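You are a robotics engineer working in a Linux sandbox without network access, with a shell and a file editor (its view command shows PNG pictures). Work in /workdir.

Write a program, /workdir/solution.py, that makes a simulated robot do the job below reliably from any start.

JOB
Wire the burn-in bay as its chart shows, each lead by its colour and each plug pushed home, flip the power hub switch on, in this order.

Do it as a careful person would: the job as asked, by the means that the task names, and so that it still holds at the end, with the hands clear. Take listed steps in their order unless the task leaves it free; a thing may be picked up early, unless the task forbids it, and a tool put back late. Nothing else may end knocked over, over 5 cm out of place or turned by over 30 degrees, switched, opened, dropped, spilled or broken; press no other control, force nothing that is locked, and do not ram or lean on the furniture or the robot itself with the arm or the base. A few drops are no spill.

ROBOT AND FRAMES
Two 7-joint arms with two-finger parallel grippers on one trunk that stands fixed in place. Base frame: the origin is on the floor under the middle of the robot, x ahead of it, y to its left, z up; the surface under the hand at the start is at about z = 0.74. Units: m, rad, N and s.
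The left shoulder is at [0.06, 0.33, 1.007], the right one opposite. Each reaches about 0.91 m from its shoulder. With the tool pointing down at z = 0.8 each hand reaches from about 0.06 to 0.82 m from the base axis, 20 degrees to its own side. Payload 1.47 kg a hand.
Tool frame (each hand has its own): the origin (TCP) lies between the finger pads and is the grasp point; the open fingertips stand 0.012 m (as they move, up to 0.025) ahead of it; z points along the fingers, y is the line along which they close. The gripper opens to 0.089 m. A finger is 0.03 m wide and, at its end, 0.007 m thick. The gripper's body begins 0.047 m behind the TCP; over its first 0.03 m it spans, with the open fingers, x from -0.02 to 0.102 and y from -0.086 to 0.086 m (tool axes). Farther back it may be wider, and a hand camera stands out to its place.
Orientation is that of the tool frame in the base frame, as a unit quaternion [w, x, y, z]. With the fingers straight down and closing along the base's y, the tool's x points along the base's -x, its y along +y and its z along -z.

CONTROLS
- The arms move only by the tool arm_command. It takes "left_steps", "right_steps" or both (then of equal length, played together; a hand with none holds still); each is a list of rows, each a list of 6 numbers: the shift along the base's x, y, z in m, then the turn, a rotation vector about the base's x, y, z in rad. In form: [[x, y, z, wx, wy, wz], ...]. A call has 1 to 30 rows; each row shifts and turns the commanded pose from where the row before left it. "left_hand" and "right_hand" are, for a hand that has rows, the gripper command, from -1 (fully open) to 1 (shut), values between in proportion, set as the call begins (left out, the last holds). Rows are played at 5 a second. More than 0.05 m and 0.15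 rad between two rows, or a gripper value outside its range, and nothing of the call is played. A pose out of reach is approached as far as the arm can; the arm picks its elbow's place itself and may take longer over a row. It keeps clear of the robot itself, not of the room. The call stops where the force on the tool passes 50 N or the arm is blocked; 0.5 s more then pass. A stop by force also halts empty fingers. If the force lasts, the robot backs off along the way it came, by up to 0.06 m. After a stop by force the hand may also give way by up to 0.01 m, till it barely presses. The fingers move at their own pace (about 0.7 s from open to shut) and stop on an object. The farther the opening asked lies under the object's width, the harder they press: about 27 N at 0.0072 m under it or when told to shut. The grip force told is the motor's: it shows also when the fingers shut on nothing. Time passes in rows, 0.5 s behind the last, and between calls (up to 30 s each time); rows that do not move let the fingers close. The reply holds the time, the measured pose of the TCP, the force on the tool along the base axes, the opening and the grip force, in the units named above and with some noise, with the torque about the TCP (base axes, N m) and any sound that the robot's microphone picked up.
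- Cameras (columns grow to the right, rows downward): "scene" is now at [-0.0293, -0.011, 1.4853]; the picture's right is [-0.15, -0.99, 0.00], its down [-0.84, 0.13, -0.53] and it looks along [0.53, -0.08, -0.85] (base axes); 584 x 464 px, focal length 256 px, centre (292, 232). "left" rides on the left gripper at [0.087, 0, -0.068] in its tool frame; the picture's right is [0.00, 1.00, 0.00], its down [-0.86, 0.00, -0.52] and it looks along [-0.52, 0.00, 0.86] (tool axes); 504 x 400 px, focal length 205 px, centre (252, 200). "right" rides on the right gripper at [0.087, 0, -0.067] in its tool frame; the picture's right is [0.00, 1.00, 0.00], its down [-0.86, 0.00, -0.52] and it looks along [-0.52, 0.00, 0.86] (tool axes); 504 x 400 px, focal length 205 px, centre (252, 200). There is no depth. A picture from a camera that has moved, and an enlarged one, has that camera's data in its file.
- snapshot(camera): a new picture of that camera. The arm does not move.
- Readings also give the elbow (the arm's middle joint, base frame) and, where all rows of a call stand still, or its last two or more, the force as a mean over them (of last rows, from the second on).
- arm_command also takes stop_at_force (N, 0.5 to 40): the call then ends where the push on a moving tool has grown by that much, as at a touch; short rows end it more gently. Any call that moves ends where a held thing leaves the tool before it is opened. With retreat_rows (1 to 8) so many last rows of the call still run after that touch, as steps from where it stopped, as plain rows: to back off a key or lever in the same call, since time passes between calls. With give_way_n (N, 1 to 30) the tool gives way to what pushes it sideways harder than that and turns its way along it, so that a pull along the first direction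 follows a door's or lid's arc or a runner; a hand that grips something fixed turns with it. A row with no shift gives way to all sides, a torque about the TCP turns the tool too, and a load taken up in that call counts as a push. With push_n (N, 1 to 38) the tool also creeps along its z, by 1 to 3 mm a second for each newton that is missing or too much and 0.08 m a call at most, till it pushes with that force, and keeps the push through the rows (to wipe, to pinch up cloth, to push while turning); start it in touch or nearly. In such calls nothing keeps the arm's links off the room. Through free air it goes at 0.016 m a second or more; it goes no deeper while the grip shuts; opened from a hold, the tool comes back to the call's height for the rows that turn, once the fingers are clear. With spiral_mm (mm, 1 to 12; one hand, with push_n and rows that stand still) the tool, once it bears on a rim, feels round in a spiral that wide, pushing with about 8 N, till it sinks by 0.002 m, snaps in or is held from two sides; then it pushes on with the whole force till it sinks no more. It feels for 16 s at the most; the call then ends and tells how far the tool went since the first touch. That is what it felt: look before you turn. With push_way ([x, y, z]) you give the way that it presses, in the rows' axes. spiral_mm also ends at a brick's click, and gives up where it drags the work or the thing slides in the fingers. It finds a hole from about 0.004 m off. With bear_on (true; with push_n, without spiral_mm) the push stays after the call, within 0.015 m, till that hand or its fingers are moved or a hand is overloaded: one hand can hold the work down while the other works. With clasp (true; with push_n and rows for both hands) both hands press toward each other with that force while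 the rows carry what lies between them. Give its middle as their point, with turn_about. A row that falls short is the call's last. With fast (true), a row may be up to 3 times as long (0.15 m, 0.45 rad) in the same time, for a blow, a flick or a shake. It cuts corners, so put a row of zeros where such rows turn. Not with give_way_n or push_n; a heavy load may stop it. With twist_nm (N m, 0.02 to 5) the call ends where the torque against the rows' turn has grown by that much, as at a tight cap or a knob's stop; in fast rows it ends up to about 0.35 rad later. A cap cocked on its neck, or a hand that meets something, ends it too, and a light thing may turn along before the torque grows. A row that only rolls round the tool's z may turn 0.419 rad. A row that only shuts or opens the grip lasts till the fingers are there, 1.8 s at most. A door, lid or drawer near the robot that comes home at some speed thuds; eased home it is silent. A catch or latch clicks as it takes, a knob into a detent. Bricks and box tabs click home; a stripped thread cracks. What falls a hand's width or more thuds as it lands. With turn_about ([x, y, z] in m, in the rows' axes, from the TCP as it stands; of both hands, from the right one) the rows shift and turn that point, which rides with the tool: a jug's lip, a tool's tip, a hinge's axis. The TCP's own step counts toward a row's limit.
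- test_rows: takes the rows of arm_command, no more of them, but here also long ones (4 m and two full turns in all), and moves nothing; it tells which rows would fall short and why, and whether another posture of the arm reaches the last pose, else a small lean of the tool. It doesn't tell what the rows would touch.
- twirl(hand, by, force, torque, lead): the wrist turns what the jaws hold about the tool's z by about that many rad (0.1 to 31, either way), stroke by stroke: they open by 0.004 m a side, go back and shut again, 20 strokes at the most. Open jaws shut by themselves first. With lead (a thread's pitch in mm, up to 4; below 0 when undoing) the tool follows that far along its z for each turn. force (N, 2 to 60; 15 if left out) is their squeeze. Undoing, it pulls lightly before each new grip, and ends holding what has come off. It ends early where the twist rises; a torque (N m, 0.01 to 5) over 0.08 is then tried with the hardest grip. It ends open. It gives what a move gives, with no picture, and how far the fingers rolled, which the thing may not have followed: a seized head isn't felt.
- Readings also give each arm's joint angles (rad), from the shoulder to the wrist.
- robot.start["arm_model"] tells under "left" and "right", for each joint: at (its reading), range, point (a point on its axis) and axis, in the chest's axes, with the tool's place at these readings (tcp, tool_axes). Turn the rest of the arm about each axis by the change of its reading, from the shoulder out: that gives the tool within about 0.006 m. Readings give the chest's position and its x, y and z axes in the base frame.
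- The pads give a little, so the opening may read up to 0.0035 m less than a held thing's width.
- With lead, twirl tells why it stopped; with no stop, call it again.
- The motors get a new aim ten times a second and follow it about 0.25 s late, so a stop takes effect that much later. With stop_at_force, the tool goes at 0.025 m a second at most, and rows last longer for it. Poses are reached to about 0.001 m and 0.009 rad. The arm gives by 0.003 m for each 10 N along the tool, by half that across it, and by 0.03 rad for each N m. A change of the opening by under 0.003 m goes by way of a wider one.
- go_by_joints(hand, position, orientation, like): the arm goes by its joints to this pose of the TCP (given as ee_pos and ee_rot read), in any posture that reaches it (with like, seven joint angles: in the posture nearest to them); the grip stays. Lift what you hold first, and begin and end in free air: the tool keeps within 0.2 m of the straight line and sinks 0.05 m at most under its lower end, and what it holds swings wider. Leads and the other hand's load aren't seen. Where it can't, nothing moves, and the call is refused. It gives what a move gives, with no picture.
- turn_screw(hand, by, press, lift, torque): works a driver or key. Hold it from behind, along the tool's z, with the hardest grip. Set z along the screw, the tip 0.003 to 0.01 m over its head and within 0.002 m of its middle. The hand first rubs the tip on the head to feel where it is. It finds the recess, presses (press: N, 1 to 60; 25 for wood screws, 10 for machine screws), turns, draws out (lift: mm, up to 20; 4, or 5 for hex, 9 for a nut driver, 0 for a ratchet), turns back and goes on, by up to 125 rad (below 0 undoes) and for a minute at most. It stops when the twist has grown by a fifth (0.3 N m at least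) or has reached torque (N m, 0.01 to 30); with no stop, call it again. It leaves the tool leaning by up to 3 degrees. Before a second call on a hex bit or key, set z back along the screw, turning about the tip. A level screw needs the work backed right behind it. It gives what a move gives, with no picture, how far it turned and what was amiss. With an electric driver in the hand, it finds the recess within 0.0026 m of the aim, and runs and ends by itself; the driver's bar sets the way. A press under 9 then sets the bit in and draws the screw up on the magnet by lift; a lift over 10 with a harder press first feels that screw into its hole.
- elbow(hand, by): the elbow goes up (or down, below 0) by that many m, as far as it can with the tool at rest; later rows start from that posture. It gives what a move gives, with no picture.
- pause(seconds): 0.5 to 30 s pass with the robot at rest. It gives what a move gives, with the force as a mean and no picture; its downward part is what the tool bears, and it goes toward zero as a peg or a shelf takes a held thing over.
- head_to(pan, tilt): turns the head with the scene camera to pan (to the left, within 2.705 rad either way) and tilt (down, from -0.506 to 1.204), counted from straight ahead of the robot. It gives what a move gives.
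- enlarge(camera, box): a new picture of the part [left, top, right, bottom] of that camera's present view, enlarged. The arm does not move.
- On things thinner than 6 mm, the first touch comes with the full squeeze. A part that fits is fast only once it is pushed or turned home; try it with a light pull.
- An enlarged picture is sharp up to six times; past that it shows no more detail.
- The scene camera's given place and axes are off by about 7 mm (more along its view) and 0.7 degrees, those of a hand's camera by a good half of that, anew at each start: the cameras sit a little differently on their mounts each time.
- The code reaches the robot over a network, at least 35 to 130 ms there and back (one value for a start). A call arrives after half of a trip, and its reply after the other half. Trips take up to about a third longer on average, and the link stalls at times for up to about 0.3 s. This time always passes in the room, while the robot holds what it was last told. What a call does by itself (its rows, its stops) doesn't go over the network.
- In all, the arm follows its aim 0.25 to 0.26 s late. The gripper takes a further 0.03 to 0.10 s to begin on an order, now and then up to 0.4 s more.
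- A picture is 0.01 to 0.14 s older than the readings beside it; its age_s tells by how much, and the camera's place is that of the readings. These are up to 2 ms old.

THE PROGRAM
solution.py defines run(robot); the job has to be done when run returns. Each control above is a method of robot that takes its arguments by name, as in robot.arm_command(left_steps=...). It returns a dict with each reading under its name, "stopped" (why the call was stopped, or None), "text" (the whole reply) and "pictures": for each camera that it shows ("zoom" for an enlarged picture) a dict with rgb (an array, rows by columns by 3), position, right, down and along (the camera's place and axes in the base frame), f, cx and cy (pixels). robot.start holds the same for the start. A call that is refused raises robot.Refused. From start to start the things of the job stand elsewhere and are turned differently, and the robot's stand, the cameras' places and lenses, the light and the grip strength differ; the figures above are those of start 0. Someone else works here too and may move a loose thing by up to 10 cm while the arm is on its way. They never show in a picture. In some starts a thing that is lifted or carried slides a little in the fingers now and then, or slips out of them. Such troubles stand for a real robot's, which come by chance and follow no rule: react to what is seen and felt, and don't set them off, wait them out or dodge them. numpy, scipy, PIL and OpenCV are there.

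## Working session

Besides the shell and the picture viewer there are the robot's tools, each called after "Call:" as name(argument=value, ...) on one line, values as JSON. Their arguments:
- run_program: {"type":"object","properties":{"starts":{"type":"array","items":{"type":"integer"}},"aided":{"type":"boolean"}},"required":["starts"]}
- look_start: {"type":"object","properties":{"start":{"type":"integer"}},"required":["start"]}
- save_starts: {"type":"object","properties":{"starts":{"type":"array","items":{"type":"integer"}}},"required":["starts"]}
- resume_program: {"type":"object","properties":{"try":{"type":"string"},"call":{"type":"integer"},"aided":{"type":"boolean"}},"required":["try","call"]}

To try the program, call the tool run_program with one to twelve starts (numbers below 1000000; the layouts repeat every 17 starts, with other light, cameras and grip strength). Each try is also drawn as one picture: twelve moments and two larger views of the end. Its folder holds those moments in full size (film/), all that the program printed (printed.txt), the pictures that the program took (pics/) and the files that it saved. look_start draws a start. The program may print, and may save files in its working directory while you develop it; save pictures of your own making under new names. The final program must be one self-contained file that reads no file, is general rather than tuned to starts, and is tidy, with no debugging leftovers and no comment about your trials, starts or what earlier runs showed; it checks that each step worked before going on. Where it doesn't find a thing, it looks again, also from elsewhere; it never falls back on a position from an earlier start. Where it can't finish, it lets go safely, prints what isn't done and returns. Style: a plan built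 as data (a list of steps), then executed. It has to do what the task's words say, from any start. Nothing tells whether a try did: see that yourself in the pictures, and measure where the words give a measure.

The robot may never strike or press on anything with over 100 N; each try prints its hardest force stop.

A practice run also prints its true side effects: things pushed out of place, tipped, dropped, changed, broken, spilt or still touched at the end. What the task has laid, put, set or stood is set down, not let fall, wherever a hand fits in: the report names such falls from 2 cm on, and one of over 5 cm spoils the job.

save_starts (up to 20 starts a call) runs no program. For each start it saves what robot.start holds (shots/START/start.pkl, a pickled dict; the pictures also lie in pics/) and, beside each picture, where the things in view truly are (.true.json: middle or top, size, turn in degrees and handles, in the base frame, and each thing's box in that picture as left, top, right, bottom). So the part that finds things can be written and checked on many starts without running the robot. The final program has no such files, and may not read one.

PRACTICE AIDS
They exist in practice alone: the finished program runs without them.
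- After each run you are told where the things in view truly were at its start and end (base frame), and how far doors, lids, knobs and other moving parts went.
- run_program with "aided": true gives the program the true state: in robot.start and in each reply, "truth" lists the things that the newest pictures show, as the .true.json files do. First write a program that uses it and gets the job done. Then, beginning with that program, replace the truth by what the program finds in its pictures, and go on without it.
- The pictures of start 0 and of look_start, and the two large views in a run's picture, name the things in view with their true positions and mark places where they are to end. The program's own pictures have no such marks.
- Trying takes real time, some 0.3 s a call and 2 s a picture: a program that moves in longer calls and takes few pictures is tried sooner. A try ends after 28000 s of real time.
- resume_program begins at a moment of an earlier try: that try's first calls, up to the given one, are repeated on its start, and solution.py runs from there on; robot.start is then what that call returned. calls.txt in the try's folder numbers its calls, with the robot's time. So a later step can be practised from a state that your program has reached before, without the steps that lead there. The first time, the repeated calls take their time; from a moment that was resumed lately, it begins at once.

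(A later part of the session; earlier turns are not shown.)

```bash
cd /workdir && cat dev/src/a_base.py
```

```text
"""Wires the burn-in bay as its chart shows and then switches the power hub on.

The head camera finds the bay, reads the chart and surveys the leads. The hand cameras are
calibrated on the bay's own row of sockets; they measure each plug on the bench, in the
fingers and in its socket. A plug is held from above, with the hand camera over its tip.
"""
from collections import Counter, namedtuple
from itertools import combinations, product

import cv2
import numpy as np
from scipy import ndimage
from scipy.optimize import least_squares
from scipy.spatial.transform import Rotation

# --------------------------------------------------------------------------- the equipment

# The bay's frame starts at the hub's middle socket: x into the devices, y to the left, z up.
Socket = namedtuple("Socket", "name kind along")
SOCKETS = [
    Socket("drive dock USB", "usb", 0.392),
    Socket("black computer USB", "usb", 0.331),
    Socket("black computer NET", "net", 0.294),
    Socket("black computer 12 V", "power", 0.257),
    Socket("network switch 1", "net", 0.202),
    Socket("network switch 2", "net", 0.166),
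    Socket("network switch 3", "net", 0.130),
    Socket("network switch 4", "net", 0.094),
    Socket("power hub A", "power", 0.038),
    Socket("power hub B", "power", 0.0),
    Socket("power hub C", "power", -0.038),
    Socket("white computer USB", "usb", -0.097),
    Socket("white computer NET", "net", -0.134),
    Socket("white computer 12 V", "power", -0.171),
]
SOCKET_HALF_SIZE = {"usb": (0.0072, 0.0035), "net": (0.0072, 0.0053), "power": (0.0038, 0.0038)}
SOCKET_HEIGHT = 0.038
BENCH_GUESS = 0.74
BLUE_BOX = {"along": 0.148, "width": 0.146}
CHART_PANEL_WIDTH = 0.152
DEVICES = ((0.0, 0.105), (-0.194, 0.42), (-0.026, 0.030))
BOARD = ((-0.010, 0.125), (-0.205, 0.432), (-0.038, -0.025))
BENCH_X, BENCH_Y = (-0.45, 0.04), (-0.33, 0.53)  # where leads are looked for

# A plug's frame starts at its shoulder, where the tip leaves the body: x along the tip, z up.
Shape = namedtuple("Shape", "width height tip tip_width tip_height round")
SHAPES = {
    "usb": Shape(0.016, 0.009, 0.009, 0.012, 0.0045, False),
    "net": Shape(0.015, 0.012, 0.013, 0.0117, 0.008, False),
    "power": Shape(0.012, 0.012, 0.010, 0.0055, 0.0055, True),
}
BODY, BOOT, CABLE = 0.028, 0.010, 0.004

# Hues of the leads in degrees, in the order of the chart's list.
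HUES = {"purple": 272, "yellow": 47, "green": 132, "red": 2, "orange": 25}
BLUE_HUE = 216
PLUG_SCORE = 0.8

MAX_GAP = 0.089
PARK = {"left": (0.40, 0.36, 1.05), "right": (0.45, -0.33, 1.10)}
ELBOW_LIMIT = -0.31  # the right elbow stays inboard of its shoulder, clear of the side wall
FLIP = np.diag([1.0, -1.0, -1.0])


class Trouble(Exception):
    """A step could not be done."""


# -------------------------------------------------------------------------------- geometry

def turn(yaw=0.0, pitch=0.0, roll=0.0):
    return Rotation.from_euler("ZYX", [yaw, pitch, roll]).as_matrix()


def angles_of(matrix):
    return Rotation.from_matrix(matrix).as_euler("ZYX")


def spin(vector):
    return cv2.Rodrigues(np.asarray(vector, float))[0]


def wrap(angle):
    return (angle + np.pi) % (2 * np.pi) - np.pi


def heading(yaw):
    return np.array([np.cos(yaw), np.sin(yaw), 0.0])


def ramp(values, low, high):
    return np.clip((values - low) / (high - low), 0.0, 1.0)


def floats(values):
    return [float(v) for v in values]


class Frame:
    """A place and a set of axes."""

    def __init__(self, origin, axes):
        self.origin, self.axes = np.array(origin, float), np.array(axes, float)

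    def out(self, points):
        return np.asarray(points, float) @ self.axes.T + self.origin

    def into(self, points):
        return (np.asarray(points, float) - self.origin) @ self.axes

    def __matmul__(self, other):
        return Frame(self.out(other.origin), self.axes @ other.axes)

    def inverse(self):
        return Frame(-self.origin @ self.axes, self.axes.T)

    @property
    def yaw(self):
        return np.arctan2(self.axes[1, 0], self.axes[0, 0])


class Picture:
    """A picture with its camera's pose; the mount error (shift, turn) corrects that pose."""

    def __init__(self, data, camera, error=np.zeros(6)):
        self.data, self.camera, self.rgb = data, camera, np.asarray(data["rgb"])
        self.f, self.centre = data["f"], np.array([data["cx"], data["cy"]]) - 0.5
        given = Frame(data["position"], np.array([data["right"], data["down"], data["along"]]).T)
        self.frame = given @ Frame(error[:3], spin(error[3:]))
        self.size = np.array(self.rgb.shape[1::-1])

    def corrected(self, error):
        return Picture(self.data, self.camera, error)

    def project(self, points):
        local = self.frame.into(points)
        return local[..., :2] / np.maximum(local[..., 2:], 1e-3) * self.f + self.centre

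    def on_level(self, pixels, height):
        """Where the rays through these pixels meet a level plane."""
        flat = (np.asarray(pixels, float) - self.centre) / self.f
        rays = np.concatenate([flat, np.ones_like(flat[..., :1])], -1) @ self.frame.axes.T
        return self.frame.origin + rays * (height - self.frame.origin[2]) / rays[..., 2:]

    def shows(self, points, margin=2):
        pixels = self.project(points)
        return np.all((pixels > margin) & (pixels < self.size - margin), -1)

    def sample(self, points, image=None):
        """The image's values at a grid of points in space."""
        pixels = np.clip(self.project(points), -1e4, 1e4).astype(np.float32)
        image = self.rgb if image is None else image
        return cv2.remap(image, pixels[..., 0], pixels[..., 1], cv2.INTER_LINEAR)


# ---------------------------------------------------------------------------------- motion

class Arm:
    """One arm. Its aim is a place and (yaw, pitch, roll); all zero is down, camera ahead."""

    def __init__(self, rig, side):
        self.rig, self.side = rig, side
        self.sign = 1 if side == "right" else -1
        self.model = rig.robot.start["arm_model"][side]
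        self.chest = np.array(rig.reply["chest position"])
        self.shoulder = self.chest + self.model["point"][0]
        self.limits = np.array(self.model["range"]).T
        self.parked = False
        self.angles = np.zeros(3)
        self.take_measured_aim()

    def read(self, name):
        return self.rig.reply[f"{self.side}_{name}"]

    @property
    def gap(self):
        return self.read("finger_gap")

    @property
    def hand(self):
        """The measured TCP, with axes turned so that z points up the fingers."""
        axes = Rotation.from_quat(np.roll(self.read("ee_rot"), -1)).as_matrix() @ FLIP
        return Frame(self.read("ee_pos"), axes)

    def take_measured_aim(self):
        angles = angles_of(self.hand.axes)
        angles[0] = self.angles[0] + wrap(angles[0] - self.angles[0])
        self.place, self.angles = self.hand.origin, angles

    def bearing(self, place):
        return np.arctan2(place[1] - self.shoulder[1], place[0] - self.shoulder[0])

    def forward(self, joints):
        """The TCP's frame and the elbow's place at these joint angles."""
        link, points = Frame(self.chest, np.eye(3)), []
        for point, axis, rest, joint in zip(self.model["point"], self.model["axis"],
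                                            self.model["at"], joints):
            points.append(link.out(point))
            axes = spin(np.array(axis) * (joint - rest))
            link = link @ Frame(point - axes @ point, axes)
        return link @ Frame(self.model["tcp"], np.array(self.model["tool_axes"]).T), points[3]

    def posture(self, place, angles):
        """Joint angles for a pose, with the elbow up and inboard; None if out of reach."""
        axes, bearing = turn(*angles) @ FLIP, self.bearing(place)

        def misfit(joints):
            tool, elbow = self.forward(joints)
            return np.r_[tool.origin - place, 0.3 * cv2.Rodrigues(tool.axes @ axes.T)[0].ravel(),
                         0.002 * joints[2], 0.1 * max(0.0, ELBOW_LIMIT - elbow[1])]

        low, high = self.limits[0] + 0.04, self.limits[1] - 0.04
        seed = [self.sign * bearing, 0.2, 0, 2.0, 0, 0.8, self.sign * wrap(bearing - angles[0])]
        fit = least_squares(misfit, np.clip(seed, low + 0.01, high - 0.01), bounds=(low, high),
                            max_nfev=40)
        return fit.x if np.linalg.norm(fit.fun[:6]) < 0.001 else None

    def reaches(self, place, yaw):
        """Whether the upright hand can work at this place, with room to spare in the wrist."""
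        distance = np.linalg.norm((place - self.shoulder)[:2])
        return 0.22 < distance < 0.705 and abs(wrap(yaw - self.bearing(place))) < 2.85

    def travel(self, place, angles):
        """Goes through free air, by the joints, into a known posture. False if it cannot."""
        place = np.array(place, float)
        joints = self.posture(place, angles)
        if joints is None:
            return False
        quaternion = np.roll(Rotation.from_matrix(turn(*angles) @ FLIP).as_quat(), 1)
        try:
            reply = self.rig.call("go_by_joints", hand=self.side, position=floats(place),
                                  orientation=floats(quaternion), like=floats(joints))
        except self.rig.robot.Refused:
            return False
        bearing = self.bearing(place)
        self.place, self.parked = place, False
        self.angles = np.array([bearing + wrap(angles[0] - bearing), angles[1], angles[2]])
        if reply["stopped"]:
            self.take_measured_aim()
        return not reply["stopped"]

    def move(self, place=None, angles=None, gap=None, step=0.03, rest=0, **options):
        """Moves in a straight line, then rests for some rows. False if the move was stopped."""
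        place = self.place if place is None else np.array(place, float)
        angles = self.angles if angles is None else np.array(angles, float)
        count = 1 + int(max(np.linalg.norm(place - self.place) / step,
                            np.linalg.norm(angles - self.angles) / 0.12))
        axes = [turn(*a) for a in np.linspace(self.angles, angles, count + 1)]
        rows = [floats(np.r_[(place - self.place) / count, cv2.Rodrigues(b @ a.T)[0].ravel()])
                for a, b in zip(axes, axes[1:])] + [[0.0] * 6] * rest
        if gap is not None:
            options[f"{self.side}_hand"] = float(1 - 2 * gap / MAX_GAP)
        start, self.parked = self.angles, False
        for first in range(0, len(rows), 30):
            options[f"{self.side}_steps"] = rows[first:first + 30]
            reply = self.rig.call("arm_command", **options)
            if reply["stopped"] or "push_n" in options:
                self.angles = (start + angles) / 2
                self.take_measured_aim()
                return not reply["stopped"]
        self.place, self.angles = place, angles
        return True

    def shift(self, by, **options):
        return self.move(self.place + by, **options)

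    def rise(self, height):
        if self.place[2] < height:
            self.move([self.place[0], self.place[1], height])

    def park(self):
        if not self.parked:
            self.parked = self.travel(PARK[self.side], np.zeros(3))


class Rig:
    """The robot's arms and cameras, with its latest reply."""

    def __init__(self, robot):
        self.robot, self.reply = robot, robot.start
        self.arms = {side: Arm(self, side) for side in ("left", "right")}
        self.views = {name: Picture(data, name) for name, data in robot.start["pictures"].items()}
        self.errors = {name: np.zeros(6) for name in self.views}
        self.mounts = {side: arm.hand.inverse() @ self.views[side].frame
                       for side, arm in self.arms.items()}

    def call(self, control, **arguments):
        reply = getattr(self.robot, control)(**arguments)
        if "left_ee_pos" in reply:
            self.reply = reply
        return reply

    def snapshot(self, camera):
        self.views[camera] = Picture(self.call("snapshot", camera=camera)["pictures"][camera], camera)
        return self.views[camera].corrected(self.errors[camera])

    def close_up(self, camera, points):
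        """An enlarged picture of the part of the view that holds these points."""
        view = self.views[camera].corrected(self.errors[camera])
        if camera in self.arms:
            view.frame = self.lens(camera, self.arms[camera].hand)
        pixels = view.project(points).reshape(-1, 2)
        low, high = np.clip([pixels.min(0), pixels.max(0)], 0, view.size)
        half = view.size / 2 * np.clip(max((high - low) / view.size), 1 / 6, 1)
        if half[0] > 0.45 * view.size[0]:
            return self.snapshot(camera)
        middle = np.clip((low + high) / 2, half, view.size - half)
        box = [int(round(v)) for v in np.r_[middle - half, middle + half]]
        data = self.call("enlarge", camera=camera, box=box)["pictures"]["zoom"]
        return Picture(data, camera, self.errors[camera])

    def lens(self, side, hand):
        """The frame of a hand's camera when the hand is at this frame."""
        error = self.errors[side]
        return hand @ self.mounts[side] @ Frame(error[:3], spin(error[3:]))
```

```bash
cd /workdir && cat dev/src/b_bay.py dev/src/c_see.py
```

```text
# ---------------------------------------------------------------------------------- colour

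class Colours:
    """Hue, chroma and saturation of a picture, balanced on its greys."""

    def __init__(self, rgb):
        image = cv2.GaussianBlur(rgb.astype(np.float32), (0, 0), 0.7)
        pixels = image[::4, ::4].reshape(-1, 3)
        top = pixels.max(1)
        greys = pixels[(top - pixels.min(1) < 0.3 * top) & (top > 50) & (top < 250)]
        if len(greys) > 200:
            image = image / np.median(greys / greys.mean(1, keepdims=True), 0)
        self.hue, self.saturation, self.value = cv2.split(cv2.cvtColor(image, cv2.COLOR_RGB2HSV))
        self.chroma = self.saturation * self.value

    def hue_distance(self, hue):
        return np.abs((self.hue - hue + 180) % 360 - 180)

    def vivid(self):
        return ramp(self.saturation, 0.2, 0.36) * ramp(self.chroma, 10, 24)

    def blue(self):
        return (self.hue_distance(BLUE_HUE) < 18) & (self.saturation > 0.5) & (self.chroma > 25)

    def belongs(self, colour):
        """How surely each pixel's hue is that of this lead rather than of anything else."""
        others = [hue for name, hue in HUES.items() if name != colour] + [BLUE_HUE]
        own = self.hue_distance(HUES[colour])
        rival = np.min([self.hue_distance(hue) for hue in others], 0)
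        return ramp(rival - own, -3, 3) * ramp(own, 32, 22)

    def lead(self, colour):
        return self.vivid() * self.belongs(colour)


def blobs(mask, least):
    """The pixel coordinates of each connected part of a mask, the largest first."""
    count, labels, stats, _ = cv2.connectedComponentsWithStats(mask.astype(np.uint8))
    order = sorted(range(1, count), key=lambda i: -stats[i, cv2.CC_STAT_AREA])
    return [np.argwhere(labels == i)[:, ::-1] for i in order if stats[i, cv2.CC_STAT_AREA] >= least]


# --------------------------------------------------------------------------------- the bay

def plane_grid(frame, along_u, along_v, columns, rows):
    """A grid of points around a frame's origin, for looking at a plane square on."""
    u, v = np.meshgrid(columns, rows)
    return frame.out(u[..., None] * np.array(along_u) + v[..., None] * np.array(along_v))


def socket_place(socket):
    return np.array([0.0, socket.along, 0.0])


def socket_outline(kind, scale):
    """Each pixel's distance from a socket's outline, and its offsets from the middle."""
    u, v = np.meshgrid(*[np.arange(-int(r / scale), int(r / scale) + 1) for r in (0.0105, 0.008)])
    a, b = SOCKET_HALF_SIZE[kind]
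    if kind == "power":
        return np.hypot(u, v) * scale - a, u, v
    return np.maximum(np.abs(u) * scale - a, np.abs(v) * scale - b), u, v


def socket_scores(face, kind, scale):
    """The share of each patch's contrast that a socket's mouth and rim explain."""
    distance = socket_outline(kind, scale)[0]
    basis = np.stack([np.ones(distance.size), np.tanh(distance / 0.0007).ravel(),
                      np.exp(-(distance / 0.0008) ** 2).ravel()], 1)
    patterns = np.linalg.qr(basis)[0].T.reshape(3, *distance.shape).astype(np.float32)
    mean = cv2.blur(face, distance.shape[::-1])
    variance = np.maximum(cv2.blur(face * face, distance.shape[::-1]) - mean * mean, 0)
    explained = sum(cv2.filter2D(face, -1, pattern) ** 2 for pattern in patterns[1:])
    return explained / distance.size / (variance + 4.0)


def front_view(picture, bay, middle, half_width, half_height, scale):
    """A grey picture of the devices' front plane and the points in space that it shows."""
    steps = [np.arange(-int(h / scale), int(h / scale) + 1) * scale for h in (half_width, half_height)]
    points = plane_grid(Frame(bay.out(middle), bay.axes), [0, -1, 0], [0, 0, -1], *steps)
    return picture.sample(points).astype(np.float32).mean(2), points


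def match_socket_row(picture, bay, depths, sideways, upward):
    """Searches for the whole row of sockets; returns the bay as this picture shows it."""
    scale, middle, best = 0.0006, 0.11, (0.0, bay)
    reach = int(sideways / scale)
    for depth in depths:
        face, points = front_view(picture, bay, [depth, middle, 0], 0.3 + sideways, upward, scale)
        scores = {kind: ndimage.maximum_filter(socket_scores(face, kind, scale), 3) ** 2
                  for kind in SOCKET_HALF_SIZE}
        for slope in (-0.024, -0.012, 0.0, 0.012, 0.024):
            total = 0.0
            for socket in SOCKETS:
                column = face.shape[1] // 2 + int(round((middle - socket.along) / scale))
                window = scores[socket.kind][:, column - reach:column + reach + 1]
                total = total + np.roll(window, int(round(slope * (socket.along - middle) / scale)), 0)
            row, column = np.unravel_index(np.argmax(total), total.shape)
            if total[row, column] > best[0]:
                origin = points[row, face.shape[1] // 2 - reach + column] - middle * bay.axes[:, 1]
                axes = bay.axes @ turn(roll=slope)
                origin = origin + middle * (bay.axes[:, 1] - axes[:, 1])
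                best = (total[row, column], Frame(origin, axes))
    return best


def find_sockets(picture, bay, slack):
    """The pixel of each socket that is plainly seen near its expected place."""
    scale, found = 0.00025, []
    for socket in SOCKETS:
        face, points = front_view(picture, bay, socket_place(socket), 0.012 + slack, 0.01 + slack, scale)
        if not picture.shows(points[::len(points) - 1, ::points.shape[1] - 1], -6).all():
            continue
        scores = socket_scores(face, socket.kind, scale)[40:-40, 48:-48]
        row, column = np.unravel_index(np.argmax(scores), scores.shape)
        if scores[row, column] < 0.6:
            continue
        distance, u, v = socket_outline(socket.kind, scale)
        u, v, face = u[distance < 0.0018], v[distance < 0.0018], cv2.GaussianBlur(face, (0, 0), 1.0)

        def lopsidedness(x):
            return (ndimage.map_coordinates(face, [x[1] + v, x[0] + u], order=1)
                    - ndimage.map_coordinates(face, [x[1] - v, x[0] - u], order=1) - x[2] * u - x[3] * v)

        x = least_squares(lopsidedness, [column + 48.0, row + 40.0, 0, 0], diff_step=1e-3).x
        place = points[0, 0] + x[0] * (points[0, 1] - points[0, 0]) + x[1] * (points[1, 0] - points[0, 0])
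        found.append((socket_place(socket), picture.project(place)))
    return found


def bay_guesses(picture):
    """Rough frames of the bay, from every blue thing of the network switch's size."""
    level = BENCH_GUESS + SOCKET_HEIGHT
    for pixels in blobs(cv2.morphologyEx(picture_blue(picture), cv2.MORPH_CLOSE, np.ones((3, 3))), 150):
        points = picture.on_level(pixels, level)[:, :2]
        corners = cv2.boxPoints(cv2.minAreaRect(points.astype(np.float32)))
        sides = [corners[1] - corners[0], corners[2] - corners[1]]
        side = max(sides, key=lambda s: abs(s[1]))
        if 0.8 < np.linalg.norm(side) / BLUE_BOX["width"] < 1.3:
            axes = turn(np.arctan(-side[0] / side[1]))
            local = points @ axes[:2, :2]
            front = np.percentile(local[:, 0], 1) + 0.016
            yield Frame(axes @ [front, np.median(local[:, 1]) - BLUE_BOX["along"], level], axes)


def picture_blue(picture):
    return Colours(picture.rgb).blue().astype(np.uint8)


def adjust(sightings, bay, errors):
    """Fits the bay's place and the cameras' mount errors to the sighted sockets."""
    cameras = sorted(errors)
    spread = np.array([0.006] * 3 + [0.012] * 3)

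    def unpack(x):
        return Frame(x[:3], turn(x[3])), dict(zip(cameras, x[4:].reshape(-1, 6)))

    def misses(x):
        frame, fitted = unpack(x)
        for picture, found in sightings:
            places, pixels = map(np.array, zip(*found))
            view = picture.corrected(fitted[picture.camera])
            distance = np.linalg.norm(frame.out(places) - view.frame.origin, axis=1, keepdims=True)
            yield (view.project(frame.out(places)) - pixels) * distance / view.f

    def misfit(x):
        weights = [1e3 if picture.camera == "scene" else 5e3 for picture, _ in sightings]
        return np.concatenate([m.ravel() * w for m, w in zip(misses(x), weights)]
                              + [(x[4:].reshape(-1, 6) / spread).ravel() * 0.5,
                                 [(x[2] - BENCH_GUESS - SOCKET_HEIGHT) / 0.01]])

    start = np.r_[bay.origin, bay.yaw, np.concatenate([errors[name] for name in cameras])]
    rough = least_squares(misfit, start, x_scale=0.01).x
    x = least_squares(misfit, rough, x_scale=0.01, loss="soft_l1").x
    return (*unpack(x), [np.median(np.linalg.norm(m, axis=1)) for m in misses(x)])


# ------------------------------------------------------------------------------- the chart

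def panel_corners(pixels):
    """The lower left and lower right corner of a filled quadrilateral, and its height."""
    hull = cv2.convexHull(pixels.astype(np.float32))
    corners = cv2.approxPolyDP(hull, 0.04 * cv2.arcLength(hull, True), True)[:, 0]
    if len(corners) != 4:
        return None
    corners = corners[np.argsort(corners[:, 1])]
    left, right = sorted(corners[2:], key=lambda corner: corner[0])
    return left, right, corners[2:].mean(0) - corners[:2].mean(0)


def assign_crossings(crossings):
    """Matches the places where lines leave the drawn devices to the sockets above them.

    Places are in widths of the blue panel from its middle; the drawing is to scale.
    """
    places = np.array([place for place, _ in crossings])
    drawn = np.array([BLUE_BOX["along"] - socket.along for socket in SOCKETS]) / CHART_PANEL_WIDTH
    fits = []
    for choice in combinations(range(len(SOCKETS)), len(crossings)):
        x, t = np.r_[drawn[list(choice)], -0.5, 0.5], np.r_[places, -0.5, 0.5]
        terms = np.stack([x, np.ones_like(x), x * t], 1)
        fits.append((np.abs(terms @ np.linalg.lstsq(terms, t, rcond=None)[0] - t).max(), choice))
    miss, choice = min(fits)
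    wiring = {}
    for index, (_, colour) in zip(choice, crossings):
        wiring.setdefault(colour, []).append(SOCKETS[index])
    if miss < 0.06 and all(a.kind == b.kind for a, b in wiring.values()):
        return tuple((colour, tuple(wiring[colour])) for colour in HUES if colour in wiring)
    return None


def read_chart(picture):
    """Reads (colour, its two sockets) for each lead from the chart's drawing, or None."""
    colours = Colours(picture.rgb)
    lines = {colour: colours.lead(colour) for colour in HUES}
    for pixels in blobs(colours.blue(), 600)[:4]:
        panel = panel_corners(pixels)
        if panel is None:
            continue
        left, right, down = panel
        places, votes = np.arange(-2.4, 3.0, 0.004), []
        for below, slope in product((0.08, 0.12, 0.16), (-0.02, 0.0, 0.02)):
            scan = ((left + right) / 2 + np.outer(places, right - left)
                    + np.outer(below + slope * places, down))
            crossings = []
            for colour, line in lines.items():
                labels, count = ndimage.label(ndimage.map_coordinates(line, scan.T[::-1], order=1) > 0.5)
                runs = [places[labels == i + 1] for i in range(count)]
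                crossings += [(run.mean(), colour) for run in runs if 0.02 < np.ptp(run) < 0.15]
            if sorted(colour for _, colour in crossings) == sorted(2 * list(HUES)):
                votes.append(assign_crossings(sorted(crossings)))
        votes = Counter(vote for vote in votes if vote).most_common(1)
        if votes and votes[0][1] >= 3:
            return votes[0][0]
    return None


# ----------------------------------------------------------------------- a plug's outline

def ring(x, half_width, half_height, rounding):
    """Points around a cross-section with rounded corners."""
    angles = np.arange(16) * np.pi / 8 + np.pi / 16
    y = np.sign(np.cos(angles)) * (half_width - rounding) + 1.015 * rounding * np.cos(angles)
    z = np.sign(np.sin(angles)) * (half_height - rounding) + 1.015 * rounding * np.sin(angles)
    return np.stack([np.full(16, x), y, z], 1)


def plug_parts(shape):
    """The corner points of a plug's body, boot and metal tip, each a convex solid."""
    a, b, c, d = shape.width / 2, shape.height / 2, shape.tip_width / 2, shape.tip_height / 2
    if shape.round:
        body = [ring(x, r, r, r) for x, r in ((0, a - 0.001), (-0.001, a), (0.002 - BODY, a),
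                                              (-BODY, a - 0.002))]
    else:
        body = [ring(x, a - e, b - e, 0.0012 - e)
                for x, e in ((0, 0.0008), (-0.0008, 0), (0.0008 - BODY, 0), (-BODY, 0.0008))]
    boot = [ring(x, r, r, r) for x, r in ((-BODY, 0.0033), (-BODY - BOOT, 0.0022))]
    tip = [ring(x, c, d, d if shape.round else 0.0002) for x in (0, shape.tip - 0.002)]
    return [np.concatenate(part) for part in (body, boot, tip)]


def outside_by(pixels, corners):
    """How far each pixel lies outside the convex hull of some corners (below 0: inside)."""
    hull = corners[cv2.convexHull(corners.astype(np.float32), returnPoints=False)[:, 0]]
    edges = np.roll(hull, -1, 0) - hull
    normals = edges[:, ::-1] * [1, -1] / (np.linalg.norm(edges, axis=1, keepdims=True) + 1e-9)
    return (pixels @ normals.T - np.sum(hull * normals, 1)).max(1)


def coverage(picture, colour):
    """How much of each pixel shows a lead's colour, whatever the shading."""
    colours = Colours(picture.rgb)
    chroma = colours.chroma * colours.belongs(colour)
    nearby = cv2.dilate(cv2.blur(chroma, (3, 3)), np.ones((5, 5)))
    vivid = cv2.dilate(colours.lead(colour), np.ones((3, 3)))
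    return ramp(chroma / (nearby + 1), 0.2, 0.8) * vivid


def fit_plug(picture, colour, shape, guess, spreads, starts=((0, 0, 0),)):
    """Fits a plug's outline to its colour in a picture.

    The spreads (x, y, z, yaw, pitch) tell how far it may be from the guessed frame. Returns
    the frame and the share of the outline that the colour fills.
    """
    parts, cover = plug_parts(shape), coverage(picture, colour)
    spreads = np.array(spreads)
    per_metre = picture.f / picture.frame.into(guess.origin)[2]

    def frame_at(x):
        return guess @ Frame(x[:3], turn(x[3], x[4]))

    def outline(x, pixels):
        frame = frame_at(x)
        body, boot, tip = [outside_by(pixels, picture.project(frame.out(part))) for part in parts]
        if frame.into(picture.frame.origin)[0] > 0:
            body = np.maximum(body, -tip)
        return np.minimum(body, boot) / per_metre

    def settle(x, softness):
        blur = max(0.3, 0.5 * softness * per_metre)
        seen = cv2.GaussianBlur(cover, (0, 0), blur)
        corners = picture.project(frame_at(x).out(np.concatenate(parts)))
        margin, stride = 4 * softness * per_metre + 3, max(1, int(blur * 1.5))
        low = np.clip(corners.min(0) - margin, 0, picture.size).astype(int)
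        high = np.clip(corners.max(0) + margin, 0, picture.size).astype(int)
        pixels = np.mgrid[low[0]:high[0]:stride, low[1]:high[1]:stride].reshape(2, -1).T
        pixels = pixels[outline(x, pixels) < 3 * softness] if len(pixels) else pixels
        if len(pixels) < 30:
            return x, np.inf, 0.0
        values, weight = seen[pixels[:, 1], pixels[:, 0]], 60 / np.sqrt(len(pixels))
        width = np.hypot(0.6 * softness, 1.0 / per_metre)

        def misfit(scaled):
            model = 0.5 - 0.5 * np.tanh(outline(scaled * spreads, pixels) / width)
            return np.r_[(model - values) * weight, scaled]

        fit = least_squares(misfit, x / spreads + 1e-2, diff_step=1e-3, max_nfev=12, ftol=1e-4)
        x = fit.x * spreads
        inside = outline(x, pixels) < -softness
        return x, fit.cost, values[inside].mean() if inside.any() else 0.0

    results = []
    for forward, up, pitch in starts:
        x = settle(np.array([forward, 0, up, 0, pitch], float), 0.0025)[0]
        results.append(settle(x, 0.001))
    x, _, filled = settle(min(results, key=lambda result: result[1])[0], 0.0003)
    return frame_at(x), filled


# ------------------------------------------------------------------- the leads on the bench

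def box_corners(x, y, z):
    return np.array(list(product(x, y, z)), float)


class BenchMap:
    """What one picture shows of the leads, as seen from straight above at 1 mm a cell."""

    CELL = 0.001

    def __init__(self, picture, bay, seated):
        self.picture, self.bay = picture, bay
        self.level = bay.origin[2] - SOCKET_HEIGHT
        self.frame = Frame(bay.out([BENCH_X[0], BENCH_Y[0], 0.005 - SOCKET_HEIGHT]), bay.axes)
        points = plane_grid(self.frame, [1, 0, 0], [0, 1, 0],
                            *[np.arange(0, high - low, self.CELL) for low, high in (BENCH_X, BENCH_Y)])
        open_bench = np.ones(picture.rgb.shape[:2], np.float32)
        solids = [box_corners(*BOARD), box_corners(*DEVICES)]
        solids += [box_corners((-0.036, 0), (s.along - 0.011, s.along + 0.011), (-0.008, 0.008))
                   for s in seated]
        for solid in solids:
            self.blank(open_bench, bay.out(solid))
        colours = Colours(picture.rgb)
        self.masks = {colour: picture.sample(points, colours.lead(colour) * open_bench) for colour in HUES}
        self.any = np.max(list(self.masks.values()), 0)
        self.thick = np.max([cv2.morphologyEx(mask, cv2.MORPH_OPEN, np.ones((8, 8)))
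                             for mask in self.masks.values()], 0)

    def blank(self, image, corners):
        """Clears the part of a picture that shows a box."""
        ends = np.array([(a, b) for a, b in combinations(corners, 2)])
        points = np.linspace(ends[:, 0], ends[:, 1], 30).reshape(-1, 3)
        points = points[self.picture.frame.into(points)[:, 2] > 0.01]
        if len(points) > 2:
            pixels = np.round(self.picture.project(points)).astype(np.int32)
            cv2.fillConvexPoly(image, cv2.convexHull(pixels), 0.0)

    def values(self, layer, points):
        cells = self.frame.into(points)[..., :2] / self.CELL
        return ndimage.map_coordinates(layer, [cells[..., 1], cells[..., 0]], order=1)

    def area(self, layer, frame, xs, ys):
        """The area of a layer within a rectangle of some frame, in square mm."""
        points = plane_grid(frame, [1, 0, 0], [0, 1, 0], np.arange(*xs, self.CELL), np.arange(*ys, self.CELL))
        return float(self.values(layer, points).sum())

    def plugs(self, colour, shape):
        """The frames of the loose plugs of one colour, the plainest first."""
        mask = self.masks[colour]
        fat = cv2.blur(mask, (11, 11)) > 0.62
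        candidates = []
        for cells in blobs(fat, 25):
            candidates += self.best_plugs(mask, cells)
        found = []
        for score, cell, yaw in sorted(candidates, key=lambda candidate: -candidate[0]):
            axes = self.frame.axes @ turn(yaw)
            middle = self.frame.out(np.r_[cell * self.CELL, shape.height / 2 - 0.005])
            offsets = [np.abs(other.into(middle)[:2] + [BODY / 2, 0]) for other in found]
            if score > PLUG_SCORE and all(dx > 0.03 or dy > 0.011 for dx, dy in offsets):
                found.append(Frame(middle + axes[:, 0] * BODY / 2, axes))
        return found

    @staticmethod
    def best_plugs(mask, cells):
        """Scores plug-shaped patterns (body filled, tip bare, cable behind) around some cells."""
        low = cells.min(0) - 4
        high = cells.max(0) + 5
        patch = np.pad(mask, 40)[low[1] + 8:high[1] + 72, low[0] + 8:high[0] + 72]
        u, v = np.meshgrid(np.arange(-32, 33), np.arange(-32, 33))
        scores = []
        yaws = np.arange(72) * np.pi / 36
        for yaw in yaws:
            x, y = u * np.cos(yaw) + v * np.sin(yaw), np.abs(v * np.cos(yaw) - u * np.sin(yaw))
            zones = [((np.abs(x) < 13) & (y < 5.5), 1.0), ((x > 17) & (x < 25) & (y < 5), -0.5),
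                     ((x < -16) & (x > -30) & (y < 1.6), 0.25), ((np.abs(x) < 13) & (y > 10) & (y < 13), -0.15),
                     ((x < -18) & (x > -26) & (y > 5) & (y < 8), -0.2)]
            pattern = sum(zone * weight / zone.sum() for zone, weight in zones).astype(np.float32)
            scores.append(cv2.matchTemplate(patch, pattern, cv2.TM_CCORR))
        best, which = np.max(scores, 0), np.argmax(scores, 0)
        peaks = np.argwhere(best == ndimage.maximum_filter(best, 7))
        return [(best[row, column], low + [column, row], yaws[which[row, column]]) for row, column in peaks]

    def trace(self, colour, plug):
        """Follows a cable from its plug's boot; returns points on it, 4 mm apart."""
        point, yaw = plug.out([-BODY - BOOT, 0, 0]), plug.yaw + np.pi
        point[2] = self.level + CABLE / 2
        layer = cv2.GaussianBlur(np.maximum(self.masks[colour], 0.4 * self.any), (0, 0), 1.2)
        bends, reach = np.linspace(-0.7, 0.7, 29), np.arange(0.003, 0.0131, 0.002)
        points, lost = [], 0
        while len(points) < 200 and lost < 5:
            ways = np.array([heading(yaw + bend) for bend in bends])
            support = self.values(layer, point + ways[:, None] * reach[:, None]).mean(1)
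            best = np.argmax(support - 0.25 * bends ** 2)
            yaw, point = yaw + bends[best], point + 0.004 * ways[best]
            lost = 0 if self.values(self.any, point[None])[0] > 0.3 else lost + 1
            points.append(point)
        return np.array(points[:len(points) - lost]).reshape(-1, 3)
```

```bash
cd /workdir && cat dev/env.py dev/t_see.py dev/exp2.py dev/grid.py dev/pic.py; ls runs runs/006_start8/pics
```

```text
import sys,glob,time,json,pickle;sys.path.insert(0,'/workdir/dev')
from pic import load
exec(''.join(open(f).read() for f in sorted(glob.glob('/workdir/dev/src/*.py'))))
np.set_printoptions(precision=4,suppress=True,linewidth=200)
KIND={'purple':'usb','yellow':'net','green':'net','red':'power','orange':'power'}
COL={'purple':(160,60,255),'yellow':(255,230,0),'green':(0,220,60),'red':(255,0,0),'orange':(255,140,0)}
def drawmap(m,plugs=(),traces=()):
    im=np.zeros(m.any.shape+(3,),np.float32)+40
    for c in HUES: im+=m.masks[c][...,None]*np.array(COL[c])*0.8
    im=np.clip(im,0,255).astype(np.uint8)
    px=lambda p:tuple(int(round(v)) for v in m.frame.into(p)[:2]/m.CELL)
    for f in plugs: cv2.arrowedLine(im,px(f.out([-BODY,0,0])),px(f.out([0.015,0,0])),(255,255,255),1,tipLength=0.2)
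    for t in traces:
        for p in t[::2]: cv2.circle(im,px(p),1,(0,255,255),-1)
    return np.ascontiguousarray(im.transpose(1,0,2)[::-1,::-1])
def drawfit(pic,fr,shape):
    im=(255*(pic.rgb/255)**0.7).astype(np.uint8)
    for part in plug_parts(shape):
        cv2.polylines(im,[cv2.convexHull(np.round(pic.project(fr.out(part))*16).astype(np.int32))],True,(0,255,255),1,cv2.LINE_AA,4)
    return im
exec(open('/workdir/dev/env.py').read())
for r in ('006_start0','006_start8','006_start13'):
    t0=time.time();w=read_chart(Picture(load(f'/workdir/runs/{r}/pics/007_zoom'),'scene'));print([(c,[s.name for s in ss]) for c,ss in w] if w else None,time.time()-t0)
E0={'left':np.array([0.0035,0.002,-0.0065,0.0064,0.0072,0]),'right':np.array([-0.0054,0.0055,0.0083,0.0014,0.0029,0.0022])}
bay=Frame([0.545,-0.18,0.778],np.eye(3))
ims=[]
for r,b,e in (('006_start8',[0.645,-0.18,0.778],[0.0045,-0.0001,0.0057,-0.0024,0.0125,-0.0057]),('006_start13',[0.645,-0.18,0.778],[-0.0024,0.0039,-0.0138,-0.0115,-0.0103,0.0074])):
    t0=time.time();m=BenchMap(Picture(load(f'/workdir/runs/{r}/pics/008_zoom'),'scene',np.array(e)),Frame(b,np.eye(3)),[])
    P=[];T=[]
    for c in HUES:
        sh=SHAPES[KIND[c]];ps=m.plugs(c,sh);P+=ps;T+=[m.trace(c,p) for p in ps[:1]]
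        print(c,[(p.out([(sh.tip-0.038)/2,0,0])[:2].round(3),round(np.degrees(wrap(p.yaw-np.pi/2)))) for p in ps],len(T[-1])*0.004)
    print(time.time()-t0);ims.append(drawmap(m,P,T))
fits=[]
for n,c,side,tcp in ((63,'green','right',0.7664),(85,'green','right',0.7655),(108,'yellow','left',0.7679),(129,'yellow','left',0.7669),(151,'orange','right',0.7666),(172,'orange','right',0.7678),(193,'red','left',0.7673),(214,'red','right',0.7663)):
    p=Picture(load(f'/workdir/runs/005_start0/pics/{n:03d}_zoom'),side,E0[side]);sh=SHAPES[KIND[c]]
    g=Picture(p.data,side).frame;al=np.array([-0.516,0,-0.8566]);ax=g.axes@np.array([[0,-1,0],[-0.8566,0,0.516],al])
    hand=Frame(g.origin-ax@[0.087,0,0.0675],ax)
    guess=hand@Frame([0.0185,0,0.746-tcp],np.eye(3))
    t0=time.time();f,fill=fit_plug(p,c,sh,guess,[0.01,0.002,0.005,0.03,0.2]);d=guess.inverse()@f
    print(c,d.origin*1000,np.degrees(angles_of(d.axes)),round(fill,2),round(time.time()-t0,1));fits.append(drawfit(p,f,sh)[60:,140:355])
cv2.imwrite('/workdir/dev/g.png',np.vstack([np.hstack(ims),np.hstack(fits)])[...,::-1])
def run(robot):
    rig=Rig(robot)
    for a in rig.arms.values(): a.park()
    rig.call('head_to',pan=-0.15,tilt=0.95)
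    pic=rig.snapshot('scene')
    gs=list(bay_guesses(pic))
    for g in gs: print('guess',g.origin,g.yaw)
    bay=gs[0]
    row=rig.close_up('scene',bay.out([[0,.44,0],[0,-.22,0]]))
    sc,b2=match_socket_row(row,bay,[0],0.03,0.04);print(sc,b2.origin)
    rig.close_up('scene',bay.out([[.15,.3,0.05],[.15,-.2,0.05],[.3,.3,.3],[.3,-.2,.3]]))
    rig.close_up('scene',bay.out([[0,.45,-.038],[0,-.3,-.038],[-.36,.45,-.038],[-.36,-.3,-.038]]))
    for side,al in (('right',0.0),('left',0.27)):
        arm=rig.arms[side];T=bay.out([0,al,0]);arm.move(gap=0)
        br=arm.bearing(T)
        for yaw,pitch,look,elev,dist in ((br*.5+np.pi+0.65,0.25,br*.5+0.45,0.8,0.23),(br*.5,-0.75,br*.5,0.85,0.21),(br*.5+np.pi-0.65,0.25,br*.5-0.45,0.8,0.23)):
            a=[yaw,pitch,0];ray=turn(look,elev)[:,0]
            p=T-ray*dist-turn(*a)@rig.mounts[side].origin
            ok=arm.travel(p,a);arm.move(rest=3)
            print(side,ok,p.round(3),arm.read('joint angles'),arm.read('elbow'),rig.reply['stopped'])
            rig.close_up(side,T+np.array([[0,.13,0],[0,-.13,0]]))
        arm.park()
    if abs(robot.start['left_ee_pos'][0]-0.3864)<1e-3:
        L,R=rig.arms['left'],rig.arms['right']
        R.move(gap=0.026)
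        R.travel([0.45,-0.1,0.95],[np.pi/2,0,0])
        print(L.travel([0.40,0.15,0.9],[-np.pi/2,-1.0,0]));L.move(rest=3,gap=0.089)
        rig.snapshot('left');print(rig.reply['right_ee_pos'],rig.reply['right_ee_rot'],R.gap)
        R.travel([0.45,-0.1,0.95],[0,0,0]);R.move(rest=2)
        rig.snapshot('left');print(rig.reply['right_ee_pos'],rig.reply['right_ee_rot'],R.gap)
import sys,cv2,numpy as np
out=sys.argv[1]; cols=int(sys.argv[2]); fs=sys.argv[3:]
ims=[cv2.imread(f) for f in fs]
H=max(i.shape[0] for i in ims);W=max(i.shape[1] for i in ims)
ims2=[]
for i,f in zip(ims,fs):
    c=np.zeros((H,W,3),np.uint8);c[:i.shape[0],:i.shape[1]]=i
    cv2.putText(c,f.split('/')[-1][:-4],(4,16),0,0.5,(0,255,255),1)
    ims2.append(c)
while len(ims2)%cols: ims2.append(ims2[0]*0)
cv2.imwrite(out,np.vstack([np.hstack(ims2[k:k+cols]) for k in range(0,len(ims2),cols)]))
import json,cv2,numpy as np
np.set_printoptions(precision=4,suppress=True,linewidth=200)
def load(path):
    path=path[:-4] if path.endswith('.png') else path
    c=json.load(open(path+'.json'))
    for k in('position','right','down','along'): c[k]=np.array(c[k])
    c['rgb']=cv2.imread(path+'.png')[...,::-1].copy(); return c
def Rc(c): return np.array([c['right'],c['down'],c['along']])
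def proj(c,P):
    q=(np.asarray(P)-c['position'])@Rc(c).T
    return q[...,:2]/q[...,2:]*c['f']+[c['cx'],c['cy']]
def ray(c,u,v):
    r=np.array([(u-c['cx'])/c['f'],(v-c['cy'])/c['f'],1])@Rc(c);return r/np.linalg.norm(r)
def tri(obs):
    A=np.zeros((3,3));b=np.zeros(3)
    for c,u,v in obs:
        r=ray(c,u,v);M=np.eye(3)-np.outer(r,r);A+=M;b+=M@c['position']
    return np.linalg.solve(A,b)
def rect(c,o,eu,ev,W,H):
    u,v=np.meshgrid(np.arange(W),np.arange(H))
    uv=proj(c,np.array(o)+u[...,None]*np.array(eu)+v[...,None]*np.array(ev)).astype(np.float32)
    return cv2.remap(c['rgb'],uv[...,0]-.5,uv[...,1]-.5,cv2.INTER_LINEAR)
runs:
002_start1
003_start0
004_start0
005_start0
006_start0
006_start13
006_start8

runs/006_start8/pics:
000_left.json
000_left.png
000_right.json
000_right.png
000_scene.json
000_scene.png
005_scene.json
005_scene.png
006_zoom.json
006_zoom.png
007_zoom.json
007_zoom.png
008_zoom.json
008_zoom.png
013_zoom.json
013_zoom.png
017_zoom.json
017_zoom.png
021_zoom.json
021_zoom.png
027_zoom.json
027_zoom.png
031_zoom.json
031_zoom.png
035_zoom.json
035_zoom.png
```

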